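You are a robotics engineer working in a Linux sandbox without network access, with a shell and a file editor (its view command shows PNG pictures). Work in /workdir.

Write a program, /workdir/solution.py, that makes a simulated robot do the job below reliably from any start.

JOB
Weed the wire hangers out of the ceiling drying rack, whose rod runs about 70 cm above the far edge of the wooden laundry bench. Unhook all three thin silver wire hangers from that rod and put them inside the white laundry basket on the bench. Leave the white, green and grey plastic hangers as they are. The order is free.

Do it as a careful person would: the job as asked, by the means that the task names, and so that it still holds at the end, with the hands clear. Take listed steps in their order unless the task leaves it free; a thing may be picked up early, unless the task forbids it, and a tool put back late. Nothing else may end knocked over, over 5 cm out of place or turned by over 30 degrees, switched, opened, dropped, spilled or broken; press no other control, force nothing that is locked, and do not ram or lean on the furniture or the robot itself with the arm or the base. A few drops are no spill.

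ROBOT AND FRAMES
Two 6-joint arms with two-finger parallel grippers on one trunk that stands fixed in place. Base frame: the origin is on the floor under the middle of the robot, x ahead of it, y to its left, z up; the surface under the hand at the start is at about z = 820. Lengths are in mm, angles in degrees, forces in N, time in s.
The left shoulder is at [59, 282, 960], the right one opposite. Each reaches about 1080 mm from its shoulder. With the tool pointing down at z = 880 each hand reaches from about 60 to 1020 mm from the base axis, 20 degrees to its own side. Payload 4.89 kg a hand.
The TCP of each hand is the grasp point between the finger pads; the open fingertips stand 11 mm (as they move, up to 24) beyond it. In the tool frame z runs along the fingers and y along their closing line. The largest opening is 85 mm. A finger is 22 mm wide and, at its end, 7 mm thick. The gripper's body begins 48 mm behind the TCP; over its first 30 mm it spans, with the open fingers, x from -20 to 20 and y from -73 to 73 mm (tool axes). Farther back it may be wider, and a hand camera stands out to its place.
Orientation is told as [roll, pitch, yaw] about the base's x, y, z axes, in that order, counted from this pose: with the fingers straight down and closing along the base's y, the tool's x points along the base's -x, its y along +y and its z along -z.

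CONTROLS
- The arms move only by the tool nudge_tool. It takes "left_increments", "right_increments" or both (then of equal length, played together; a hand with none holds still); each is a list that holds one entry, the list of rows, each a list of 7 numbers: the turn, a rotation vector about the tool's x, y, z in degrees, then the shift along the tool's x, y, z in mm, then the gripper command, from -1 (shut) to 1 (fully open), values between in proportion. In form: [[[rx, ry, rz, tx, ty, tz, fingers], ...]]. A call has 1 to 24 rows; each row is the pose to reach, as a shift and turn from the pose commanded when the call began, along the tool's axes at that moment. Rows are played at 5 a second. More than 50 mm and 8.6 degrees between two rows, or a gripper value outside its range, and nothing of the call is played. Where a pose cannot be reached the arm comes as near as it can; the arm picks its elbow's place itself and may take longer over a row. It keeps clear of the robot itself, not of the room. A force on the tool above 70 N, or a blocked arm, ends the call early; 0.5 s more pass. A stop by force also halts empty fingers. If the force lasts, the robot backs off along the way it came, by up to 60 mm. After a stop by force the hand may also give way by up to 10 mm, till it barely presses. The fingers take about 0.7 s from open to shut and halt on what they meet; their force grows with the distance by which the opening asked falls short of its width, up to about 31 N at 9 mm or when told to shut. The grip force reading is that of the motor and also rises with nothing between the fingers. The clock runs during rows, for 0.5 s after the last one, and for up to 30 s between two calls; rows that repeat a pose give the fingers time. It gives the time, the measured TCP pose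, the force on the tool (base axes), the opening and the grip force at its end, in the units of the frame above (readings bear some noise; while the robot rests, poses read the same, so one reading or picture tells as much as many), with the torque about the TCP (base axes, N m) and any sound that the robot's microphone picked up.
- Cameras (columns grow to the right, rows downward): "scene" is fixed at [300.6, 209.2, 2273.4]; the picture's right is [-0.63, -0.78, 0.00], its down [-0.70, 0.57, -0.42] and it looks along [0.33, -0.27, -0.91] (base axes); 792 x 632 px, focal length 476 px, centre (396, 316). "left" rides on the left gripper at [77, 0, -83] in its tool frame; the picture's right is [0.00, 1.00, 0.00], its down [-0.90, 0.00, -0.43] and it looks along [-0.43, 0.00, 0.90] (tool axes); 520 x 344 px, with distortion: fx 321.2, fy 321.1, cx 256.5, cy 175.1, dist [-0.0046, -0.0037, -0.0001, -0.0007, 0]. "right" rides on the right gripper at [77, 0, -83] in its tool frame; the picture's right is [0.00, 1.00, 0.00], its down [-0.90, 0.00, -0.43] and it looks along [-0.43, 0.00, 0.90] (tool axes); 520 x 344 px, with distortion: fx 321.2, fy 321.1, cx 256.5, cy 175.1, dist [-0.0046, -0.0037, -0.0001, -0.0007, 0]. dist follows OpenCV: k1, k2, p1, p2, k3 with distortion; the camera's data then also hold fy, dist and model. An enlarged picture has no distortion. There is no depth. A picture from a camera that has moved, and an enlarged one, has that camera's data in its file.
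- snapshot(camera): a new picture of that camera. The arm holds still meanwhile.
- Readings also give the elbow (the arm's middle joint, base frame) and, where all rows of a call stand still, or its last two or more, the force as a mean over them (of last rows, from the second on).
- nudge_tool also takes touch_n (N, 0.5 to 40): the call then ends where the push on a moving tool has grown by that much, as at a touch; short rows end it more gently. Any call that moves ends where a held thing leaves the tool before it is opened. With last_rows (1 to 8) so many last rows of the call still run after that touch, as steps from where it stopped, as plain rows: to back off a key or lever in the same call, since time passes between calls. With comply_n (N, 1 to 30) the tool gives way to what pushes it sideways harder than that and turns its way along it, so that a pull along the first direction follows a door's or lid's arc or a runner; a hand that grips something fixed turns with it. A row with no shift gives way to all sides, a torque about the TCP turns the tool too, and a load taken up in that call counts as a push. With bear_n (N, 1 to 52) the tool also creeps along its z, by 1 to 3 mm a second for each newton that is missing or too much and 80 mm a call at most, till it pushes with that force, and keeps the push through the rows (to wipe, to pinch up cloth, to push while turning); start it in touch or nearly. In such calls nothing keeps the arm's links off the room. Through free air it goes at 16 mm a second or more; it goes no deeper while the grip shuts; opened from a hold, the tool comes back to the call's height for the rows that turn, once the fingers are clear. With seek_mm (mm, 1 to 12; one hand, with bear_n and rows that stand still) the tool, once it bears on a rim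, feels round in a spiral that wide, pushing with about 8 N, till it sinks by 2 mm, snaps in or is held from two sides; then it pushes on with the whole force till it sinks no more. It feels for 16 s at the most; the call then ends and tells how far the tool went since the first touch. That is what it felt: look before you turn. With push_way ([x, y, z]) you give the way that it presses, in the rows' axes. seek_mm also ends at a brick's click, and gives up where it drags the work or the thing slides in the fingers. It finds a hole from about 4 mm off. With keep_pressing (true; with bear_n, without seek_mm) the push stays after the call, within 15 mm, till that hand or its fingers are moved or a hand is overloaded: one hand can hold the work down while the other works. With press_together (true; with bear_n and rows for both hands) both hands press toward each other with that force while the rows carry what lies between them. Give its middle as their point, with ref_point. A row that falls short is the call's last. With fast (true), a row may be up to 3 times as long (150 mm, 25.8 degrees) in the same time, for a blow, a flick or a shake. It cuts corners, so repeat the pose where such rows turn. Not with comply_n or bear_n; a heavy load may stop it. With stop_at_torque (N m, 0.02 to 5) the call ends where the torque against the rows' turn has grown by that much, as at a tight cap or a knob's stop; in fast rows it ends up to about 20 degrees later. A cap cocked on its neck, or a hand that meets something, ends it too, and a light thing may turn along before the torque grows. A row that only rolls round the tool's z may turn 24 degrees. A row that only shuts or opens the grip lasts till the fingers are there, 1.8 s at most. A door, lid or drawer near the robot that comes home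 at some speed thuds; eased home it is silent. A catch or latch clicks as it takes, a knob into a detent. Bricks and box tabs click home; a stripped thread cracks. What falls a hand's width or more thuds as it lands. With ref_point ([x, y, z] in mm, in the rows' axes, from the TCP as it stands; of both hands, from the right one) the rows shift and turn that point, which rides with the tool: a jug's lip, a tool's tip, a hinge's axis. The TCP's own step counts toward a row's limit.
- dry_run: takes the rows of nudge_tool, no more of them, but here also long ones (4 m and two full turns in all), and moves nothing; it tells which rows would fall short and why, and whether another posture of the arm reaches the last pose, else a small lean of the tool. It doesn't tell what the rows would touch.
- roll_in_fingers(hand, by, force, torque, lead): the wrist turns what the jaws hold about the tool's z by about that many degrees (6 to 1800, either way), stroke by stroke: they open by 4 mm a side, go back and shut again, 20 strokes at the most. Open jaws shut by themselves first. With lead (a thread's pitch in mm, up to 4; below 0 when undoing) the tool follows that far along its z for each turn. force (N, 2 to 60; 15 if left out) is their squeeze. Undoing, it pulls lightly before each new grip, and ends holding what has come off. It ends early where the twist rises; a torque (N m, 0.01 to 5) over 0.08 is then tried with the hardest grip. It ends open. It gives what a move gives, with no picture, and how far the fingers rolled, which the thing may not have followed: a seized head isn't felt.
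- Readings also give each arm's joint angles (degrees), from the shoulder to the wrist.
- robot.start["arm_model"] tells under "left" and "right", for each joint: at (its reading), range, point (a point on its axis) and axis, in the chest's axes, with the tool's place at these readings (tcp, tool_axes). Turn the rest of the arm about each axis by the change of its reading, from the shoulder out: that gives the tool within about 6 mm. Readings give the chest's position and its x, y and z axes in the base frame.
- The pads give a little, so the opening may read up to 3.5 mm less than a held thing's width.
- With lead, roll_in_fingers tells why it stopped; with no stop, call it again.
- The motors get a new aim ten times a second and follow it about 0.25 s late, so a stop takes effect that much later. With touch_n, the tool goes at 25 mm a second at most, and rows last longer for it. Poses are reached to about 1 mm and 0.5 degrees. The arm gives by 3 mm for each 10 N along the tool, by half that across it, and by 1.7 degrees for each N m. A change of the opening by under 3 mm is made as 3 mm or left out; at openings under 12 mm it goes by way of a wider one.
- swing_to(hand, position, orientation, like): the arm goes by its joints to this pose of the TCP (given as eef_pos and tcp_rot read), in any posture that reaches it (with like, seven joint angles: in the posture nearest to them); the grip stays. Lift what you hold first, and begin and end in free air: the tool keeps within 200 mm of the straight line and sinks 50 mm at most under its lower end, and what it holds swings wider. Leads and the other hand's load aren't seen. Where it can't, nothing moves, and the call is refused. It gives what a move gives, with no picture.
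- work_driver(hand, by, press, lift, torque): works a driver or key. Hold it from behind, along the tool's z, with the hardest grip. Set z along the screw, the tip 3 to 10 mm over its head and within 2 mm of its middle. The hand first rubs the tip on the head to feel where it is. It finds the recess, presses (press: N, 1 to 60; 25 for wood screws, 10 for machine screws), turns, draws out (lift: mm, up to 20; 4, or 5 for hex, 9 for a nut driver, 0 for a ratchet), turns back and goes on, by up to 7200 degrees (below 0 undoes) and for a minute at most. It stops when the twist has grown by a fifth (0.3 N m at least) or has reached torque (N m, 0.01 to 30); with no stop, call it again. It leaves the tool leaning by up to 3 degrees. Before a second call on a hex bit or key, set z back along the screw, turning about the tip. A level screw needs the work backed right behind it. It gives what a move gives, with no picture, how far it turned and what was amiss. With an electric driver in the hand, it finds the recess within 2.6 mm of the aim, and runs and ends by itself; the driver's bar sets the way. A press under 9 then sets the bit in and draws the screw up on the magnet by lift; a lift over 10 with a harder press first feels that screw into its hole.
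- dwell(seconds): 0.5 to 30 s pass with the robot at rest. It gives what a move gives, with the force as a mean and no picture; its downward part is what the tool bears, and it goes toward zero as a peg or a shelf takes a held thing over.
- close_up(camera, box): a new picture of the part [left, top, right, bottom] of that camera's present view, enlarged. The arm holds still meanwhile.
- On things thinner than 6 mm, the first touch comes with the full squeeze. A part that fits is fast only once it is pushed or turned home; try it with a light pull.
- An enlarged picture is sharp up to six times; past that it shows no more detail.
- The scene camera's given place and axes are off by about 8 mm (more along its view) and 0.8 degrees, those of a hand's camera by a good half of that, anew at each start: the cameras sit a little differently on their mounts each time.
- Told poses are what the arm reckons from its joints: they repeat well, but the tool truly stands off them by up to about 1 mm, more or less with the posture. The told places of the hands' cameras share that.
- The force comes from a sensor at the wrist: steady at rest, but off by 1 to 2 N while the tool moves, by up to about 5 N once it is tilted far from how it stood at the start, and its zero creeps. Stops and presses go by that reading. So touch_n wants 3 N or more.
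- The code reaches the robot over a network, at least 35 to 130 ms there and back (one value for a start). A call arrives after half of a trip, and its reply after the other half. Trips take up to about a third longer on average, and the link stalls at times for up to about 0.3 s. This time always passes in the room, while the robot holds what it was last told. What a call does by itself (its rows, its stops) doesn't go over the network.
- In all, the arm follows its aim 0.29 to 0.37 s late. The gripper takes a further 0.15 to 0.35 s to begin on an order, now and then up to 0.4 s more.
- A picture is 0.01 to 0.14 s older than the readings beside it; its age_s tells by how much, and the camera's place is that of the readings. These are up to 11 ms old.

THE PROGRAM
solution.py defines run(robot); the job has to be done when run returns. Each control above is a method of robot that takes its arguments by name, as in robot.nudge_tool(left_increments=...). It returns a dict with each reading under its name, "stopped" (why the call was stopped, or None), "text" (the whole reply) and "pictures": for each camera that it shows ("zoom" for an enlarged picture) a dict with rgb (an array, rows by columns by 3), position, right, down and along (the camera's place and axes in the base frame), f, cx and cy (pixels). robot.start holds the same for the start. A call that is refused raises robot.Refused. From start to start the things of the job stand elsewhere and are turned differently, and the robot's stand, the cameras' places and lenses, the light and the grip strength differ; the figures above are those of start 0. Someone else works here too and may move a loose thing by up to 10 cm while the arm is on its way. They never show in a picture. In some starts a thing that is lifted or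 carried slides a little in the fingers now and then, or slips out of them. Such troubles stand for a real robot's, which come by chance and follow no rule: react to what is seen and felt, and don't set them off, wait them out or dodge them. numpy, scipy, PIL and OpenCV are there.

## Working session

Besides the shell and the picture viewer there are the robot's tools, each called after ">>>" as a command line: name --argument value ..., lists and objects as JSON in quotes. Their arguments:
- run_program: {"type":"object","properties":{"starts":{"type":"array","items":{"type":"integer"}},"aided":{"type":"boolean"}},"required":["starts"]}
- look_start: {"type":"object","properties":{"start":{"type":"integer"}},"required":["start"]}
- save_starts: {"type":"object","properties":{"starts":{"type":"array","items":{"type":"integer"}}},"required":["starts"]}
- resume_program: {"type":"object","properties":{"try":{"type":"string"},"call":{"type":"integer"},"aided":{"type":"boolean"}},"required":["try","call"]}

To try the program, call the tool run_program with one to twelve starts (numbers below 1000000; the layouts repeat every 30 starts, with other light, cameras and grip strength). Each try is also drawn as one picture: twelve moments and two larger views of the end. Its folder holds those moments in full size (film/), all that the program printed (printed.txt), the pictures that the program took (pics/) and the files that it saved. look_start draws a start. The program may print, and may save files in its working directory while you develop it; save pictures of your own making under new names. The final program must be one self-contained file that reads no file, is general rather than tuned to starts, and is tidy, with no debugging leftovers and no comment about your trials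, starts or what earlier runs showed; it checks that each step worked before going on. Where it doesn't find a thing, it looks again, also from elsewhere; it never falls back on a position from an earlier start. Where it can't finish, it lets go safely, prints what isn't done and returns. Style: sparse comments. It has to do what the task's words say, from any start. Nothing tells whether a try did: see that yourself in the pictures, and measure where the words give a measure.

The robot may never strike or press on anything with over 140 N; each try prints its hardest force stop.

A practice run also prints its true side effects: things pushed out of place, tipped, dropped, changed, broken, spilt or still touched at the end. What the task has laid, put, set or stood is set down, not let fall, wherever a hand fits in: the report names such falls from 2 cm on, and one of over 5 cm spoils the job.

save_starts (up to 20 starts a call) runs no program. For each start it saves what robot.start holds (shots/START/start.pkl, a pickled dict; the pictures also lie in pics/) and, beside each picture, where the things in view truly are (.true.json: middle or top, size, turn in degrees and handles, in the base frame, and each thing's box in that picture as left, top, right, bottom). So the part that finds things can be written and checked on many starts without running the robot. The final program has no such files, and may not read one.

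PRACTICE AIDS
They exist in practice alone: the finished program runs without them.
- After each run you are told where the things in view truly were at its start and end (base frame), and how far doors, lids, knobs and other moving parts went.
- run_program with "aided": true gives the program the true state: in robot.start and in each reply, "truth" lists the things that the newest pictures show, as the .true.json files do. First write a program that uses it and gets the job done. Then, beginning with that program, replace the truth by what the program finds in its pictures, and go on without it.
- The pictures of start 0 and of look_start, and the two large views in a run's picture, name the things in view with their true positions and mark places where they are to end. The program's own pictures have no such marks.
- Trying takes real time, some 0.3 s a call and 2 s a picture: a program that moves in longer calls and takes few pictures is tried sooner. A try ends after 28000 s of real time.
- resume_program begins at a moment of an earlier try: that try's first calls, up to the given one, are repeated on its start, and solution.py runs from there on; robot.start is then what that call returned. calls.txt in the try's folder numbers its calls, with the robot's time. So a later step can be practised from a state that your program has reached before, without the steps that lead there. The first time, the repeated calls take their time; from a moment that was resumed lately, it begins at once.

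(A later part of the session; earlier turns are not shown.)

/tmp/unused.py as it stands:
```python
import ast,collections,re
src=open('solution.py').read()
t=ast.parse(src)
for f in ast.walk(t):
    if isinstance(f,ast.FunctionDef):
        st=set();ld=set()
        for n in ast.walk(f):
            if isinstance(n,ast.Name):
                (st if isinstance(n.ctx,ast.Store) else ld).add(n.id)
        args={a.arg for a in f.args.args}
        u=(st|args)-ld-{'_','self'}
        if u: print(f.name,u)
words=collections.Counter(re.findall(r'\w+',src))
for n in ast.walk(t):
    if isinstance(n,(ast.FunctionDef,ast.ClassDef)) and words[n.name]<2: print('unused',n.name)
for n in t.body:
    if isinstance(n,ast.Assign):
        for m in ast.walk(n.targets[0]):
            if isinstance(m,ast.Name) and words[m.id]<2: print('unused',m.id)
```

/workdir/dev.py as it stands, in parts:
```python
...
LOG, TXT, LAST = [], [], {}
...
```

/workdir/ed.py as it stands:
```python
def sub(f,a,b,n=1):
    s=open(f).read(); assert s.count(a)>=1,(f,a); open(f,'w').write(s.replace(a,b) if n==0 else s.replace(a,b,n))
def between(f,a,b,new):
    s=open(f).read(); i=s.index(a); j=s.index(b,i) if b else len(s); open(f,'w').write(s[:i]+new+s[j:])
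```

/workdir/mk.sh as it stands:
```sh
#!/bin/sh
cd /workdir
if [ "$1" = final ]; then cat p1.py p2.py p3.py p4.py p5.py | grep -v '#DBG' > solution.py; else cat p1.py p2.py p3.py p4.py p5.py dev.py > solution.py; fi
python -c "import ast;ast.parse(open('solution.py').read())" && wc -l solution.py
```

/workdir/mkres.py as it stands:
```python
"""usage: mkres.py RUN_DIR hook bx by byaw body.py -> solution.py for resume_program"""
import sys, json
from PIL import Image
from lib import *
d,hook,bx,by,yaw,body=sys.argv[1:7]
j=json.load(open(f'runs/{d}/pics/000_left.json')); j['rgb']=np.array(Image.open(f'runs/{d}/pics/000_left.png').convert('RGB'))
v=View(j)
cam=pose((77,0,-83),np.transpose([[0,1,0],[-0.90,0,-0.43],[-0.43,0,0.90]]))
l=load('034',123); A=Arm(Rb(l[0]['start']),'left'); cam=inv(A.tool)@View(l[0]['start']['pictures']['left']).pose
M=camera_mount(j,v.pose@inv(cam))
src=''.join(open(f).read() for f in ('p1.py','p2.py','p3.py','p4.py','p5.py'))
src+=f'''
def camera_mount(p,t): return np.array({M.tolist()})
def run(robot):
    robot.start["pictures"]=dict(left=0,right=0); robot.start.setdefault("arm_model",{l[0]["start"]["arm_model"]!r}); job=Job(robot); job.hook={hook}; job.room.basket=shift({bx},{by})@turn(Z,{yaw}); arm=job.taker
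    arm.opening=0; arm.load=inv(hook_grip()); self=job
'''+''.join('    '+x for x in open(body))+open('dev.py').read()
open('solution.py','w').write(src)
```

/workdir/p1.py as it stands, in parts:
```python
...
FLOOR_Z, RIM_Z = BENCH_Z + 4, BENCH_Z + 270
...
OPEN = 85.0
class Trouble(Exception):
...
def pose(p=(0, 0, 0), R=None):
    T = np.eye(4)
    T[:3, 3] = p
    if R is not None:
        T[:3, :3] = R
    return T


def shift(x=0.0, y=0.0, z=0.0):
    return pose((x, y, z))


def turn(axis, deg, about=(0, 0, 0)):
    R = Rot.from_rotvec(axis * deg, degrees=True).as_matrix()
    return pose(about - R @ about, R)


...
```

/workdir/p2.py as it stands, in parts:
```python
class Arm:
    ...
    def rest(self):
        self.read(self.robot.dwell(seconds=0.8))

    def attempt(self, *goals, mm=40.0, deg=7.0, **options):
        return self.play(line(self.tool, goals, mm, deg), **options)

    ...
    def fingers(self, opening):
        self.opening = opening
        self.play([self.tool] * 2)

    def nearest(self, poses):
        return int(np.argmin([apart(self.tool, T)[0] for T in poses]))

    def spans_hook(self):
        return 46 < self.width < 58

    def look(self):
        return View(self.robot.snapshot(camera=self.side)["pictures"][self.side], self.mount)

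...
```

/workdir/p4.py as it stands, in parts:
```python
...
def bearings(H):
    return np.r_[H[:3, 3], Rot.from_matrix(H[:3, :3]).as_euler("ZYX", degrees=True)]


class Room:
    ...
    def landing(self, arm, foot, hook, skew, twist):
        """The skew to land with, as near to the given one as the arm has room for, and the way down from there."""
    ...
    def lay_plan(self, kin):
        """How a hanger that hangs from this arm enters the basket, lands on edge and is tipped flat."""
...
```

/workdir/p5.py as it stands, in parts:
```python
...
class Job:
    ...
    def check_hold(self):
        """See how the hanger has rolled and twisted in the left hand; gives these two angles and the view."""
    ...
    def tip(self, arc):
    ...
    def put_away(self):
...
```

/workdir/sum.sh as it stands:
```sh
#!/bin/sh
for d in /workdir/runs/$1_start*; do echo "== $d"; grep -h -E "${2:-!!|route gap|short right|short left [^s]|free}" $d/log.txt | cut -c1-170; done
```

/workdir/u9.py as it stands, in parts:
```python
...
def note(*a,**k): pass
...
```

```bash
cd /workdir && sed -n 160,262p p5.py && ./sum.sh 030 ' hold | landing' | awk '/==/{printf "\n%s:", substr($2,15)} /hold/{split($0,a,"["); split(a[2],b," "); printf " %d(%s %s)", $1,b[2],b[3]}' | cut -c1-330
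```

```text
        giver.opening = OPEN

    def check_hold(self):
        """See how the hanger has rolled and twisted in the left hand; gives these two angles and the view."""
        arm = self.taker
        if not arm.spans_hook():
            raise Trouble("a hanger has slipped in the left hand")
        view = arm.look()
        guesses = [arm.tool @ arm.load @ turn(Y, roll, RING) for roll in (0, -10, 10)]
        score, H = best_fit([view], HANGERS[self.hook], guesses, (3, 4, 2, 1, 3, 2), RING)
        note("hold", arm.width, round(score, 2), difference(arm.tool @ inv(hook_grip()) @ pose(RING), H @ pose(RING)), H=H)  #DBG
        if score > 0.25:
            arm.load = inv(arm.tool) @ H
        return np.degrees(np.arcsin([arm.load[1, 2], -arm.load[1, 1]])), view

    def bring(self):
        arm, room = self.taker, self.room
        self.go(self.giver, PARK)
        self.check_hold()
        for _ in range(3):
            gap, way = room.carry(arm.kin, arm.q, arm.tool @ inv(hook_grip()), self.lay.entry, self.other(arm))
            note("carry", round(max(gap, -99)), len(way))  #DBG
            if gap < 0:
                raise Trouble("the left arm has no free way to the basket")
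            arm.move(*way)
            angles, view = self.check_hold()
            if not self.basket_moved(view):
                return angles
            self.lay = room.lay_plan(arm.kin)
        raise Trouble("the basket does not stay in its place")

    def land(self, foot, skew, twist):
        """Stand the hanger on the basket's floor and square the grip; gives the way that tips it flat from there."""
        arm = self.taker
        for _ in range(3):
            planned, arc = self.room.landing(arm, foot, self.hook, skew, twist)
            arm.move(HOVER @ arc[0], mm=30, deg=5)
            arm.attempt(shift(z=-12) @ arc[0], mm=2, touch_n=3)
            if arm.tool[2, 3] > arc[0][2, 3] + 12:
                arm.attempt(arc[0], mm=2, touch_n=10)
            rise = arm.tool[2, 3] - arc[0][2, 3]
            note("down", round(planned), "rise", round(rise))  #DBG
            skew, twist = self.check_hold()[0]
            if abs(skew - planned) < 3.5:
                break
        if not -2 < skew * self.hook < 7:
            planned = 4 * self.hook
        foot = pose(foot[:3, 3]) @ turn(Z, bearings(arm.tool @ arm.load)[3])
        arc = self.room.landing(arm, foot, self.hook, planned, twist)[1]
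        arm.attempt(shift(z=rise) @ arc[0], deg=1.5)
        note("squared", np.round(self.check_hold()[0] * self.hook, 1))  #DBG
        return [shift(z=rise * (1 - 0.6 * k / 24)) @ T for k, T in enumerate(arc)]

    def tip(self, arc):
        arm = self.taker
        arm.attempt(*arc[:12])
        for force in (4, 8):
            reached = arm.nearest(arc)
            if reached > 21 or not arm.spans_hook() or arm.attempt(*arc[reached + 1:], touch_n=force):
                break
            arm.rest()
        arm.look(); note("flat", round(arm.tool[2, 3] - FLOOR_Z), arm.width, [(x['tilt'], x['foot_top_z']) for x in LAST['truth'] or [] if x['name'] == 'wire hanger'])  #DBG
        arm.fingers(70)
        arm.load = None
        arm.attempt(arm.tool @ shift(z=-60))

    def put_away(self):
        arm = self.taker
        skew, twist = self.bring()
        foot = self.room.basket @ self.lay.spot @ shift(y=5 - 5 * self.laid)
        try:
            self.tip(self.land(foot, skew, twist))
        except Trouble:
            if arm.load is not None:
                raise
            print("A hanger slipped out of the left hand on its way down into the basket.")
        finally:
            arm.move(self.lay.entry @ hook_grip())
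        if not hanger_in(arm.look(), self.room.basket):
            raise Trouble("the hanger that was put in the basket was not seen there")
        self.laid += 1

    def let_go(self, arm):
        """Lower a held hanger till it touches or the arm has no more room, and open."""
        way, q, top = [], arm.q, arm.tool
        for T in line(top, [shift(z=BENCH_Z + 80 - top[2, 3]) @ top], 5, 5):
            gap, q = self.room.follow(arm.kin, q, [T], other=self.other(arm), rack=False)
            if gap < 5:
                break
            way.append(T)
        arm.play(way, touch_n=4)
        arm.fingers(OPEN)
        arm.load = None
        arm.attempt(arm.tool @ shift(z=-60), touch_n=10)

    def next_step(self):
        if self.room.basket is None:
            return self.find_basket
        if self.taker.load is not None:
            return self.put_away
        return self.fetch if self.giver.load is None else self.hand_over



030_start120: 40(1.8 0.3) 43(11.2 2.3) 46(11.5 6.2) 48(-1.4 7.4) 88(1.3 0.6) 91(-5.3 -0.5) 94(-7.5 -2.2) 96(-0.3 -3.4) 136(0. 0.) 139(11.2 -4.3) 142(9.7 -4.8) 144(2.4 -6.6)
030_start121: 40(0.4 -0.) 44(0.4 -0.) 47(0. -0.3) 87(-1.9 -0.4) 91(-1.2 -0.2) 94(-1.3 0.1) 135(-0.3 -0.2) 139(-1.7 -0.5) 142(-1.3 -0.5)
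030_start122: 40(-0.2 0.3) 43(1.6 0.6) 46(-0.5 0.6) 85(-0.4 0.1) 88(-4. -0.) 91(-4.4 -0.3) 93(0. -0.3) 133(-0.7 0.1) 136(8.8 2.4) 139(10. 2.8) 141(-0.7 3.6)
030_start123: 40(-0.3 -0.3) 42(5.7 -0.3) 45(5.9 -0.4) 48(5.6 -0.5) 51(5.6 -0.5) 53(3.6 -0.7) 92(-2.7 -0.5) 94(-4.2 -0.7) 97(-3.7 -0.7) 99(2.5 -0.6) 139(0.6 0.3) 141(6.6 -0.4) 145(5.5 -5.7) 148(6.1 -5.7) 151(5.8 -6.) 153(3.2 -7.1)
030_start124: 40(0.1 -0.1) 44(5.6 -0.1) 47(6.8 -0.3) 49(-1.6 -0.7) 89(-1.8 -0.) 92(-1.3 -0.) 95(-6.6 -1.) 98(-8.1 -0.8) 100(0.9 -0.9) 140(0.3 0.4) 142(3.4 0.4) 146(3.2 1.2) 148(-4. 0.8)
030_start125: 40(0.5 -0.1) 44(-0.1 -0.2) 47(-1.8 -0.5) 87(-1.7 0.4) 91(-2.1 0.3) 94(-1.5 0.5) 135(0.3 -0.) 139(-0.6 -0.2) 142(-1.5 -0.3)
030_start126: 40(0.9 -0.2) 42(-1.1 -0.2) 45(-1.1 -0.2) 84(4.1 0.8) 86(-0.5 0.2) 89(-0.5 0.2) 129(-2.2 -0.1) 131(-3.7 -0.5) 134(-5.6 -0.7)
030_start127: 40(-2.4 -0.3) 43(-3.1 -0.6) 46(-0.2 0.1) 85(0.1 0.8) 88(-8.3 0.1) 91(-9.4 0.3) 93(-1.9 0.4) 133(1.9 0.5) 136(0.7 -0.8) 140(3.9 0.) 142(-2.1 -0.2)
030_start128: 40(-0.3 0.5) 44(-1.8 0.1) 47(-0.6 0.4) 87(-0.6 0.4) 91(-2. 0.3) 94(0.2 0.8) 135(0. 0.5) 139(-0.2 0.5) 142(0.5 0.7)
030_start129: 40(0. -0.) 42(1. 0.3) 45(0.5 0.1) 84(-0.6 0.6) 86(0.8 0.7) 89(-0.9 0.1) 129(0.5 0.2) 131(1.4 0.4) 134(-0.2 0.)
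030_start130: 40(-0.8 -0.1) 44(8.3 4.) 47(8.3 4.) 49(0.6 6.5) 89(-0.5 0.2) 93(-2.1 0.5) 96(-6.6 0.) 99(-6.1 0.1) 102(-6. 0.) 104(-2.3 0.3) 145(0.5 0.4) 149(0.2 0.2) 152(3. 0.4) 154(-0.4 0.4)
030_start131: 40(-0. 0.) 43(-0.1 0.2) 46(3.6 0.5) 49(5.1 0.6) 51(0.4 0.7) 90(-0.7 -0.2) 93(0.7 -0.) 96(-3.7 -0.8) 99(-2.7 -0.6) 101(2.7 -0.9) 141(-1.9 -0.1) 144(-1.2 0.1) 147(-0. 0.1)
```

```bash
cd /workdir && python - <<'E'
from ed import *
sub('p2.py','''        return 46 < self.width < 58
''','''        return 49 < self.width < 58

    def check_hook(self):
        if not self.spans_hook():
            raise Trouble(f"a hanger has slipped in the {self.side} hand")

    def release(self, **options):
        self.fingers(70)
        self.load = None
        self.attempt(self.tool @ shift(z=-60), **options)
''')
sub('p5.py','''        if not arm.spans_hook():
            raise Trouble("a hanger has slipped in the left hand")
''','''        arm.check_hook()
''')
sub('p5.py','''        if not -2 < skew * self.hook < 7:
''','''        if abs(twist) < 7 and not -2 < skew * self.hook < 7:  # squaring adds to a twist
''')
between('p5.py','    def tip(self, arc):','    def put_away','''    def tip(self, arc):
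        """By short stretches, since a hook that jams in the fingers would drag the basket along."""
        arm, touches = self.taker, 0
        for k in range(1, len(arc), 2):
            arm.check_hook()
            guard = {"touch_n": 4 + 4 * touches} if k > 10 else {}
            if not arm.attempt(*arc[k:k + 2], **guard):
                touches += 1
                if touches > 1 or arm.nearest(arc) > 21:
                    break
                arm.rest()
            note("tip", k, arm.width, LAST["left_contact_force"])  #DBG
        arm.look(); note("flat", round(arm.tool[2, 3] - FLOOR_Z), arm.width, [(x['tilt'], x['foot_top_z']) for x in LAST['truth'] or [] if x['name'] == 'wire hanger'])  #DBG
        arm.release()

''')
sub('p5.py','''            if arm.load is not None:
                raise
            print("A hanger slipped out of the left hand on its way down into the basket.")
''','''            if arm.spans_hook():
                raise
            print("A hanger slipped in the left hand inside the basket and was let go there.")
            arm.release()
''')
sub('p5.py','''        arm.fingers(OPEN)
        arm.load = None
        arm.attempt(arm.tool @ shift(z=-60), touch_n=10)
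''','''        arm.release(touch_n=10)
''')
E
cat > /tmp/b4.py <<'E'
job.laid=1
job.lay=job.room.lay_plan(arm.kin)
job.bring=lambda:(0,0)
def land(foot,skew,twist):
    (skew,twist),_=job.check_hold()
    foot = pose(foot[:3, 3]) @ turn(Z, bearings(arm.tool @ arm.load)[3])
    arc = job.room.landing(arm, foot, job.hook, 4*job.hook, twist)[1]
    arm.attempt(shift(z=3) @ arc[0], deg=1.5)
    note('width after forced squaring',arm.width)
    return [shift(z=3 * (1 - 0.6 * k / 24)) @ T for k, T in enumerate(arc)]
job.land=land
job.put_away()
print('\n'.join(TXT), job.laid)
E
python mkres.py 038_start164 -1 380 -201 -90 /tmp/b4.py
```

```text
(no output)
```

>>> resume_program --try "038_start164" --call 95 --aided true

```text
start 164: the program ran to its end; ended at 248 s after 6 calls; force stops 0; side effects: none; picture: runs/046_start164/film.png
truly, at the start (base frame, mm): wire hanger middle [940.0, -397.0, 1409.0], turned 4.0 degrees; laundry basket middle [380.0, -201.0, 955.0], turned -90.0 degrees; wire hanger middle [940.0, -310.0, 1409.0], turned 163.0 degrees; wire hanger middle [940.0, -241.0, 1409.0], turned -17.0 degrees; plastic hanger middle [592.0, 415.0, 823.0], turned -90.0 degrees; peg jaw middle [615.0, -443.0, 825.0], turned to -0.0 degrees (shut 0.0, open 16.0); sponge middle [300.0, 300.0, 836.0]; clothes peg middle [609.0, -449.0, 825.0], turned -15.0 degrees
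truly, at the end (base frame, mm): wire hanger middle [355.0, -199.0, 826.0], turned 89.0 degrees; laundry basket middle [379.0, -200.0, 955.0], turned -89.0 degrees; wire hanger middle [413.0, -195.0, 830.0], turned -63.0 degrees; wire hanger middle [940.0, -241.0, 1409.0], turned -17.0 degrees
truly, parts that move: peg jaw turns from 0 (shut) to 16 (open) degrees: -0 at the start, -0 to -0 on the way, -0 at the end; peg jaw turns from 0 (shut) to 16 (open) degrees: -0 at the start, -0 to -0 on the way, -0 at the end; peg jaw turns from 0 (shut) to 16 (open) degrees: -0 at the start, -0 to -0 on the way, -0 at the end; peg jaw turns from 0 (shut) to 16 (open) degrees: -0 at the start, -0 to -0 on the way, -0 at the end; peg jaw turns from 0 (shut) to 16 (open) degrees: -0 at the start, -0 to -0 on the way, -0 at the end; peg jaw turns from 0 (shut) to 16 (open) degrees: -0 at the start, -0 to -0 on the way, -0 at the end; peg jaw turns from 0 (shut) to 16 (open) degrees: -0 at the start, -0 to -0 on the way, -0 at the end
A hanger slipped in the left hand inside the basket and was let go there.
  0    0.0 lay [-1. -0.] [  47.7   24.     0.    12.    82.   -14.     0.  -132.7]
  1    0.0 hold 51.5 0.45 [  1.6 -12.3   8.2  -0.8  -0.1  -0.4] err [-6.   2.5 -5.6] 1.5 7 [824.0, 1047.0]
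  1    0.0 landing -4 -8.3 True -4.0 (16, (82, -14, -5.5))
  2  242.6 width after forced squaring 38.4
  6  247.4 free 0.56 2
```

```bash
cd /workdir && ./mk.sh
```

```text
1049 solution.py
```

>>> run_program --starts '[164,148,48,120,123,137,139,151]' --aided true

```text
start 164: the program ran to its end; ended at 400 s after 193 calls; force stops 0; side effects: none; picture: runs/047_start164/film.png
truly, at the start (base frame, mm): wire hanger middle [940.0, -397.0, 1409.0], turned 4.0 degrees; laundry basket middle [380.0, -201.0, 955.0], turned -90.0 degrees; wire hanger middle [940.0, -310.0, 1409.0], turned 163.0 degrees; wire hanger middle [940.0, -241.0, 1409.0], turned -17.0 degrees; plastic hanger middle [592.0, 415.0, 823.0], turned -90.0 degrees; peg jaw middle [615.0, -443.0, 825.0], turned to -0.0 degrees (shut 0.0, open 16.0); sponge middle [300.0, 300.0, 836.0]; clothes peg middle [609.0, -449.0, 825.0], turned -15.0 degrees
truly, at the end (base frame, mm): wire hanger middle [352.0, -200.0, 826.0], turned 88.0 degrees; laundry basket middle [380.0, -201.0, 955.0], turned -90.0 degrees; wire hanger middle [360.0, -206.0, 830.0], turned -109.0 degrees; wire hanger middle [371.0, -203.0, 834.0], turned 89.0 degrees
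truly, parts that move: peg jaw turns from 0 (shut) to 16 (open) degrees: -0 at the start, -0 to -0 on the way, -0 at the end; right rack extension slides from -190 (shut) to 120 (open) mm: 0 at the start, 0 to 0 on the way, 0 at the end; peg jaw turns from 0 (shut) to 16 (open) degrees: -0 at the start, -0 to -0 on the way, -0 at the end; peg jaw turns from 0 (shut) to 16 (open) degrees: -0 at the start, -0 to -0 on the way, -0 at the end; peg jaw turns from 0 (shut) to 16 (open) degrees: -0 at the start, -0 to -0 on the way, -0 at the end; peg jaw turns from 0 (shut) to 16 (open) degrees: -0 at the start, -0 to -0 on the way, -0 at the end; peg jaw turns from 0 (shut) to 16 (open) degrees: -0 at the start, -0 to -0 on the way, -0 at the end; peg jaw turns from 0 (shut) to 16 (open) degrees: -0 at the start, -0 to -0 on the way, -0 at the end
Done: all 3 wire hangers lie in the basket.

start 148: the program ran to its end; ended at 410 s after 190 calls; force stops 0; side effects: none; picture: runs/047_start148/film.png
truly, at the start (base frame, mm): wire hanger middle [940.0, -197.0, 1409.0], turned 4.0 degrees; laundry basket middle [380.0, -182.0, 955.0], turned -90.0 degrees; wire hanger middle [940.0, -110.0, 1409.0], turned 163.0 degrees; wire hanger middle [940.0, -41.0, 1409.0], turned -17.0 degrees; peg jaw middle [615.0, -424.0, 825.0], turned to -0.0 degrees (shut 0.0, open 16.0); clothes peg middle [609.0, -430.0, 825.0], turned -15.0 degrees
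truly, at the end (base frame, mm): wire hanger middle [355.0, -181.0, 826.0], turned 90.0 degrees; laundry basket middle [380.0, -182.0, 955.0], turned -90.0 degrees; wire hanger middle [354.0, -182.0, 830.0], turned -88.0 degrees; wire hanger middle [367.0, -175.0, 834.0], turned 94.0 degrees
truly, parts that move: peg jaw turns from 0 (shut) to 16 (open) degrees: -0 at the start, -0 to -0 on the way, -0 at the end; right rack extension slides from -190 (shut) to 120 (open) mm: 0 at the start, 0 to 0 on the way, 0 at the end; sock clip turns from 0 (shut) to 30 (open) degrees: -0 at the start, -0 to -0 on the way, -0 at the end; sock clip turns from 0 (shut) to 30 (open) degrees: -0 at the start, -0 to -0 on the way, -0 at the end; sock clip turns from 0 (shut) to 30 (open) degrees: -0 at the start, -0 to -0 on the way, -0 at the end; peg jaw turns from 0 (shut) to 16 (open) degrees: -0 at the start, -0 to -0 on the way, -0 at the end; peg jaw turns from 0 (shut) to 16 (open) degrees: -0 at the start, -0 to -0 on the way, -0 at the end; peg jaw turns from 0 (shut) to 16 (open) degrees: -0 at the start, -0 to -0 on the way, -0 at the end
Done: all 3 wire hangers lie in the basket.

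start 48: the program ran to its end; ended at 393 s after 185 calls; force stops 0; side effects: none; picture: runs/047_start48/film.png
truly, at the start (base frame, mm): wire hanger middle [940.0, -197.0, 1409.0], turned 4.0 degrees; laundry basket middle [352.0, -234.0, 955.0], turned 88.0 degrees; wire hanger middle [940.0, -110.0, 1409.0], turned 163.0 degrees; wire hanger middle [940.0, -41.0, 1409.0], turned -17.0 degrees; peg jaw middle [615.0, -431.0, 825.0], turned to -0.0 degrees (shut 0.0, open 16.0); clothes peg middle [609.0, -437.0, 825.0], turned -15.0 degrees
truly, at the end (base frame, mm): wire hanger middle [330.0, -230.0, 826.0], turned 88.0 degrees; laundry basket middle [352.0, -234.0, 955.0], turned 87.0 degrees; wire hanger middle [333.0, -232.0, 830.0], turned -93.0 degrees; wire hanger middle [343.0, -234.0, 834.0], turned 86.0 degrees
truly, parts that move: peg jaw turns from 0 (shut) to 16 (open) degrees: -0 at the start, -0 to -0 on the way, -0 at the end; right rack extension slides from -190 (shut) to 120 (open) mm: 0 at the start, 0 to 0 on the way, 0 at the end; sock clip turns from 0 (shut) to 30 (open) degrees: -0 at the start, -0 to -0 on the way, -0 at the end; sock clip turns from 0 (shut) to 30 (open) degrees: -0 at the start, -0 to -0 on the way, -0 at the end; sock clip turns from 0 (shut) to 30 (open) degrees: -0 at the start, -0 to -0 on the way, -0 at the end; peg jaw turns from 0 (shut) to 16 (open) degrees: -0 at the start, -0 to -0 on the way, -0 at the end; peg jaw turns from 0 (shut) to 16 (open) degrees: -0 at the start, -0 to -0 on the way, -0 at the end; peg jaw turns from 0 (shut) to 16 (open) degrees: -0 at the start, -0 to -0 on the way, -0 at the end
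Done: all 3 wire hangers lie in the basket.

start 120: the program ran to its end; ended at 400 s after 182 calls; force stops 0; side effects: none; picture: runs/047_start120/film.png
truly, at the start (base frame, mm): wire hanger middle [940.0, -297.0, 1409.0], turned 4.0 degrees; laundry basket middle [530.0, -51.0, 955.0], turned -12.0 degrees; wire hanger middle [940.0, -210.0, 1409.0], turned 163.0 degrees; wire hanger middle [940.0, -141.0, 1409.0], turned -17.0 degrees; plastic hanger middle [940.0, 289.0, 1410.0], turned -175.0 degrees
truly, at the end (base frame, mm): wire hanger middle [523.0, -78.0, 826.0], turned 166.0 degrees; laundry basket middle [530.0, -51.0, 955.0], turned -13.0 degrees; wire hanger middle [524.0, -74.0, 830.0], turned -15.0 degrees; wire hanger middle [528.0, -62.0, 834.0], turned 167.0 degrees; plastic hanger middle [940.0, 21.0, 1405.0], turned 167.0 degrees; plastic hanger middle [940.0, 43.0, 1410.0], turned -12.0 degrees; plastic hanger middle [940.0, 0.0, 1410.0], turned -15.0 degrees; plastic hanger middle [940.0, -21.0, 1410.0], turned -16.0 degrees; plastic hanger middle [940.0, 102.0, 1410.0], turned -1.0 degrees
truly, parts that move: right rack extension slides from -190 (shut) to 120 (open) mm: 0 at the start, 0 to 0 on the way, 0 at the end; peg jaw turns from 0 (shut) to 16 (open) degrees: -0 at the start, -0 to -0 on the way, -0 at the end; peg jaw turns from 0 (shut) to 16 (open) degrees: -0 at the start, -0 to -0 on the way, -0 at the end; peg jaw turns from 0 (shut) to 16 (open) degrees: -0 at the start, -0 to -0 on the way, -0 at the end; peg jaw turns from 0 (shut) to 16 (open) degrees: -0 at the start, -0 to -0 on the way, -0 at the end; peg jaw turns from 0 (shut) to 16 (open) degrees: -0 at the start, -0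 to -0 on the way, -0 at the end; drying rack slides from 0 (shut) to 850 (open) mm: -0 at the start, -0 to -0 on the way, -0 at the end
Done: all 3 wire hangers lie in the basket.

start 123: the program ran to its end; ended at 372 s after 186 calls; force stops 0; side effects: none; picture: runs/047_start123/film.png
truly, at the start (base frame, mm): wire hanger middle [940.0, -297.0, 1409.0], turned 4.0 degrees; laundry basket middle [380.0, -149.0, 955.0], turned -90.0 degrees; wire hanger middle [940.0, -210.0, 1409.0], turned 163.0 degrees; wire hanger middle [940.0, -141.0, 1409.0], turned -17.0 degrees; plastic hanger middle [940.0, 289.0, 1410.0], turned -175.0 degrees; clothes peg middle [692.0, -350.0, 825.0], turned -70.0 degrees
truly, at the end (base frame, mm): wire hanger middle [408.0, -148.0, 826.0], turned -92.0 degrees; laundry basket middle [380.0, -149.0, 955.0], turned -90.0 degrees; wire hanger middle [408.0, -143.0, 830.0], turned 91.0 degrees; wire hanger middle [390.0, -152.0, 834.0], turned -84.0 degrees
truly, parts that move: right rack extension slides from -190 (shut) to 120 (open) mm: 0 at the start, 0 to 0 on the way, 0 at the end; peg jaw turns from 0 (shut) to 16 (open) degrees: -0 at the start, -0 to -0 on the way, -0 at the end; peg jaw turns from 0 (shut) to 16 (open) degrees: -0 at the start, -0 to -0 on the way, -0 at the end; peg jaw turns from 0 (shut) to 16 (open) degrees: -0 at the start, -0 to -0 on the way, -0 at the end; peg jaw turns from 0 (shut) to 16 (open) degrees: -0 at the start, -0 to -0 on the way, -0 at the end; peg jaw turns from 0 (shut) to 16 (open) degrees: -0 at the start, -0 to -0 on the way, -0 at the end; peg jaw turns from 0 (shut) to 16 (open) degrees: -0 at the start, -0 to -0 on the way, -0 at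 the end; peg jaw turns from 0 (shut) to 16 (open) degrees: -0 at the start, -0 to -0 on the way, -0 at the end
Done: all 3 wire hangers lie in the basket.

start 137: the program ran to its end; ended at 357 s after 183 calls; force stops 0; side effects: none; picture: runs/047_start137/film.png
truly, at the start (base frame, mm): wire hanger middle [940.0, -197.0, 1409.0], turned 4.0 degrees; laundry basket middle [407.0, -154.0, 955.0], turned -92.0 degrees; wire hanger middle [940.0, -110.0, 1409.0], turned 163.0 degrees; wire hanger middle [940.0, -41.0, 1409.0], turned -17.0 degrees; peg jaw middle [652.0, -392.0, 825.0], turned to -0.0 degrees (shut 0.0, open 16.0); clothes peg middle [646.0, -398.0, 825.0], turned -15.0 degrees
truly, at the end (base frame, mm): wire hanger middle [432.0, -164.0, 826.0], turned -87.0 degrees; laundry basket middle [407.0, -154.0, 955.0], turned -92.0 degrees; wire hanger middle [427.0, -160.0, 830.0], turned 95.0 degrees; wire hanger middle [417.0, -162.0, 834.0], turned -84.0 degrees
truly, parts that move: peg jaw turns from 0 (shut) to 16 (open) degrees: -0 at the start, -0 to -0 on the way, -0 at the end; right rack extension slides from -190 (shut) to 120 (open) mm: 0 at the start, 0 to 0 on the way, 0 at the end; sock clip turns from 0 (shut) to 30 (open) degrees: -0 at the start, -0 to -0 on the way, -0 at the end; sock clip turns from 0 (shut) to 30 (open) degrees: -0 at the start, -0 to -0 on the way, -0 at the end; sock clip turns from 0 (shut) to 30 (open) degrees: -0 at the start, -0 to -0 on the way, -0 at the end; peg jaw turns from 0 (shut) to 16 (open) degrees: -0 at the start, -0 to -0 on the way, -0 at the end; peg jaw turns from 0 (shut) to 16 (open) degrees: -0 at the start, -0 to -0 on the way, -0 at the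 end; peg jaw turns from 0 (shut) to 16 (open) degrees: -0 at the start, -0 to -0 on the way, -0 at the end
Done: all 3 wire hangers lie in the basket.

start 139: the program ran to its end; ended at 387 s after 178 calls; force stops 0; side effects: none; picture: runs/047_start139/film.png
truly, at the start (base frame, mm): wire hanger middle [940.0, -297.0, 1409.0], turned 4.0 degrees; laundry basket middle [342.0, -250.0, 955.0], turned -90.0 degrees; wire hanger middle [940.0, -210.0, 1409.0], turned 163.0 degrees; wire hanger middle [940.0, -141.0, 1409.0], turned -17.0 degrees; plastic hanger middle [940.0, 289.0, 1410.0], turned -175.0 degrees
truly, at the end (base frame, mm): wire hanger middle [341.0, -240.0, 826.0], turned 90.0 degrees; laundry basket middle [343.0, -251.0, 955.0], turned -90.0 degrees; wire hanger middle [316.0, -256.0, 830.0], turned -87.0 degrees; wire hanger middle [332.0, -245.0, 834.0], turned 97.0 degrees
truly, parts that move: right rack extension slides from -190 (shut) to 120 (open) mm: 0 at the start, 0 to 0 on the way, 0 at the end; peg jaw turns from 0 (shut) to 16 (open) degrees: -0 at the start, -0 to -0 on the way, -0 at the end; peg jaw turns from 0 (shut) to 16 (open) degrees: -0 at the start, -0 to -0 on the way, -0 at the end; peg jaw turns from 0 (shut) to 16 (open) degrees: -0 at the start, -0 to -0 on the way, -0 at the end; peg jaw turns from 0 (shut) to 16 (open) degrees: -0 at the start, -0 to -0 on the way, -0 at the end; peg jaw turns from 0 (shut) to 16 (open) degrees: -0 at the start, -0 to -0 on the way, -0 at the end; peg jaw turns from 0 (shut) to 16 (open) degrees: -0 at the start, -0 to -0 on the way, -0 at the end; drying rack slides from 0 (shut) to 850 (open) mm: -0 at the start, -0 to -0 on the way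, -0 at the end
A hanger slipped in the left hand inside the basket and was let go there.
Done: all 3 wire hangers lie in the basket.

start 151: the program ran to its end; ended at 408 s after 197 calls; force stops 0; side effects: none; picture: runs/047_start151/film.png
truly, at the start (base frame, mm): wire hanger middle [940.0, -397.0, 1409.0], turned 4.0 degrees; laundry basket middle [357.0, -420.0, 955.0], turned 89.0 degrees; wire hanger middle [940.0, -310.0, 1409.0], turned 163.0 degrees; wire hanger middle [940.0, -241.0, 1409.0], turned -17.0 degrees; plastic hanger middle [592.0, 415.0, 823.0], turned -90.0 degrees; plastic hanger middle [940.0, 289.0, 1410.0], turned 3.0 degrees; sponge middle [300.0, 300.0, 836.0]
truly, at the end (base frame, mm): wire hanger middle [339.0, -399.0, 826.0], turned 90.0 degrees; laundry basket middle [357.0, -418.0, 955.0], turned 89.0 degrees; wire hanger middle [332.0, -397.0, 830.0], turned -90.0 degrees; wire hanger middle [336.0, -396.0, 834.0], turned 86.0 degrees
truly, parts that move: right rack extension slides from -190 (shut) to 120 (open) mm: 0 at the start, 0 to 0 on the way, 0 at the end; peg jaw turns from 0 (shut) to 16 (open) degrees: -0 at the start, -0 to -0 on the way, -0 at the end; peg jaw turns from 0 (shut) to 16 (open) degrees: -0 at the start, -0 to -0 on the way, -0 at the end; peg jaw turns from 0 (shut) to 16 (open) degrees: -0 at the start, -0 to -0 on the way, -0 at the end; peg jaw turns from 0 (shut) to 16 (open) degrees: -0 at the start, -0 to -0 on the way, -0 at the end; peg jaw turns from 0 (shut) to 16 (open) degrees: -0 at the start, -0 to -0 on the way, -0 at the end; peg jaw turns from 0 (shut) to 16 (open) degrees: -0 at the start, -0 to -0 on the way, -0 at the end; peg jaw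 turns from 0 (shut) to 16 (open) degrees: -0 at the start, -0 to -0 on the way, -0 at the end
Done: all 3 wire hangers lie in the basket.
```

```bash
cd /workdir && ./sum.sh 047 'squared|flat|!!' | cut -c1-130; for d in runs/047_*; do awk '/ tip /{gsub(/[\[\],]/,""); f=sqrt($6^2+$7^2+$8^2); if(f>m)m=f; t=1} /flat/{t=0} /short left/{if(t)n++} END{print FILENAME, "max force",m, "touch stops",n}' $d/log.txt; done
```

```text
== /workdir/runs/047_start120
 48  128.2 squared [ 1.4 -2.6]
 61  144.9 flat 40 53.2 [(77, [823.0, 875.0]), (0, [1299.0, 1519.0]), (0, [1299.0, 1519.0])]
106  250.8 squared [ 2.3 -2.9]
119  268.0 flat 28 53.2 [(90, [824.0, 828.0]), (82, [823.0, 862.0]), (0, [1299.0, 1519.0])]
165  376.8 squared [3.5 0.9]
178  393.7 flat 26 52.8 [(90, [824.0, 828.0]), (90, [828.0, 832.0]), (85, [828.0, 859.0])]
== /workdir/runs/047_start123
 54  128.2 squared [-3.1 -1.3]
 67  146.0 flat 29 53.2 [(82, [823.0, 860.0]), (0, [1299.0, 1519.0]), (0, [1299.0, 1519.0])]
111  237.5 squared [-1.2 -2.1]
124  254.4 flat 28 52.8 [(90, [824.0, 828.0]), (84, [824.0, 859.0]), (0, [1299.0, 1519.0])]
169  349.1 squared [ 0.7 -0.2]
182  366.2 flat 27 53.2 [(90, [824.0, 828.0]), (90, [828.0, 832.0]), (92, [823.0, 883.0])]
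== /workdir/runs/047_start137
 49  108.3 squared [-0.  -0.1]
 62  124.7 flat 27 53.2 [(82, [822.0, 862.0]), (0, [1299.0, 1519.0]), (0, [1299.0, 1519.0])]
107  216.2 squared [-0.5  0.8]
120  232.7 flat 26 53.2 [(90, [824.0, 828.0]), (82, [823.0, 861.0]), (0, [1299.0, 1519.0])]
166  333.6 squared [-4.5 -2.2]
179  350.4 flat 28 52.8 [(90, [824.0, 828.0]), (90, [828.0, 832.0]), (95, [815.0, 902.0])]
== /workdir/runs/047_start139
 49  122.7 squared [-8.9 -7.7]
 50  124.2 !! ['stopped in row 2 (left hand): the held thing left the tool; the commanded pose is now the measured one']
 97  228.6 squared [ 0.4 -0.4]
110  246.2 flat 28 53.1 [(90, [824.0, 828.0]), (83, [826.0, 860.0]), (0, [1299.0, 1519.0])]
161  362.9 squared [-3.1 -4.5]
174  380.5 flat 31 52.8 [(90, [824.0, 828.0]), (90, [828.0, 832.0]), (87, [825.0, 875.0])]
== /workdir/runs/047_start148
 53  127.7 squared [2.4 0.2]
 66  145.7 flat 26 53.2 [(82, [823.0, 858.0]), (0, [1299.0, 1519.0]), (0, [1299.0, 1519.0])]
113  253.8 squared [ 0.7 -1.5]
126  272.1 flat 26 53.2 [(90, [824.0, 828.0]), (82, [825.0, 860.0]), (0, [1299.0, 1519.0])]
173  385.1 squared [ 2.4 -3.9]
186  403.1 flat 28 53.2 [(90, [824.0, 828.0]), (90, [828.0, 832.0]), (83, [828.0, 860.0])]
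== /workdir/runs/047_start151
 53  127.5 squared [-3.  -0.3]
 66  143.3 flat 82 53.2 [(65, [823.0, 921.0]), (0, [1299.0, 1519.0]), (0, [1299.0, 1519.0])]
112  245.7 squared [0.3 1.2]
125  261.4 flat 79 53.2 [(90, [824.0, 828.0]), (65, [824.0, 920.0]), (0, [1299.0, 1519.0])]
180  386.4 squared [2.8 0. ]
193  402.5 flat 100 53.2 [(90, [824.0, 828.0]), (90, [828.0, 832.0]), (60, [821.0, 947.0])]
== /workdir/runs/047_start164
 50  119.1 squared [-0.6 -0.2]
 63  135.6 flat 26 53.3 [(82, [823.0, 857.0]), (0, [1299.0, 1519.0]), (0, [1299.0, 1519.0])]
110  243.1 squared [ 1.7 -8.9]
123  259.9 flat 30 52.4 [(90, [824.0, 828.0]), (83, [822.0, 877.0]), (0, [1299.0, 1519.0])]
176  378.0 squared [-3.9 -0.8]
189  394.5 flat 27 53.3 [(90, [824.0, 828.0]), (90, [828.0, 832.0]), (83, [829.0, 859.0])]
== /workdir/runs/047_start48
 49  117.7 squared [ 1.8 -0.1]
 62  134.3 flat 28 53.0 [(82, [823.0, 859.0]), (0, [1299.0, 1519.0]), (0, [1299.0, 1519.0])]
108  240.1 squared [-0.9 -0.4]
121  256.6 flat 28 53.0 [(90, [824.0, 828.0]), (82, [825.0, 859.0]), (0, [1299.0, 1519.0])]
168  369.7 squared [-1.   0.7]
181  386.7 flat 28 53.0 [(90, [824.0, 828.0]), (90, [828.0, 832.0]), (83, [828.0, 859.0])]
runs/047_start120/log.txt max force 1.57797 touch stops 1
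runs/047_start123/log.txt max force 3.85487 touch stops 
runs/047_start137/log.txt max force 1.90526 touch stops 1
runs/047_start139/log.txt max force 3.10805 touch stops 1
runs/047_start148/log.txt max force 3.26497 touch stops 
runs/047_start151/log.txt max force 7.83199 touch stops 1
runs/047_start164/log.txt max force 2.47588 touch stops 
runs/047_start48/log.txt max force 4.49889 touch stops 
```

```bash
cd /workdir && awk '$1>=40 && $1<=56' runs/047_start139/log.txt | cut -c1-150; mkdir -p old/v7 && cp p?.py old/v7/ && ./mk.sh final && python /tmp/unused.py; awk 'length>120' solution.py; grep -c 'note(\|truth' solution.py; md5sum solution.py; cp solution.py old/final_v7.py
```

```text
 40   96.6 hold 53.1 0.57 [ 0.4  1.6  0.7 -0.  -0.1 -0.2] err [ 4.1  0.7 -1.7] -0.3 12 [1141.0, 1445.0]
 40   96.6 carry 48 59
 44  111.7 hold 51.9 0.52 [ 0.2  7.2  7.   0.3 -0.1  0.7] err [-0.4  2.  -7.7] 0.1 30 [1085.0, 1486.0]
 44  111.7 basket check [33. 11. 11. 16. 25. 18.] err [-1.2  0.3] -0.2
 44  111.7 landing -7.2 -6.9 True -7.2 (20, (82, -14, -4))
 46  121.1 short left stopped in row 22 (left hand): the force on the tool changed b 9 1 [-0.1, 0.8, -0.5]
 46  121.1 down -7 rise 6
 47  121.1 hold 51.9 0.61 [-0.3  8.8  7.5 -0.1  0.5 -1.2] err [ 2.7  1.7 -5. ] -0.5 9 [823.0, 1043.0]
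 47  121.1 landing -7.2 -7.5 True -7.2 (19, (82, -14, -4))
 49  122.7 hold 51.9 0.62 [-0.5  8.9  7.6  0.3  1.8 -2.3] err [ 2.   2.  -3.6] -0.3 9 [823.0, 1045.0]
 49  122.7 squared [-8.9 -7.7]
 50  124.2 !! ['stopped in row 2 (left hand): the held thing left the tool; the commanded pose is now the measured one']
 50  124.2 short left stopped in row 2 (left hand): the held thing left the tool; th 1 1 [0.7, 0.3, 0.1]
 51  125.6 tip 1 0.0 [0.7, 0.4, -0.2]
 55  131.0 free 0.64
982 solution.py
0
da4b58e13cdd264339764eb4bf727188  solution.py
```

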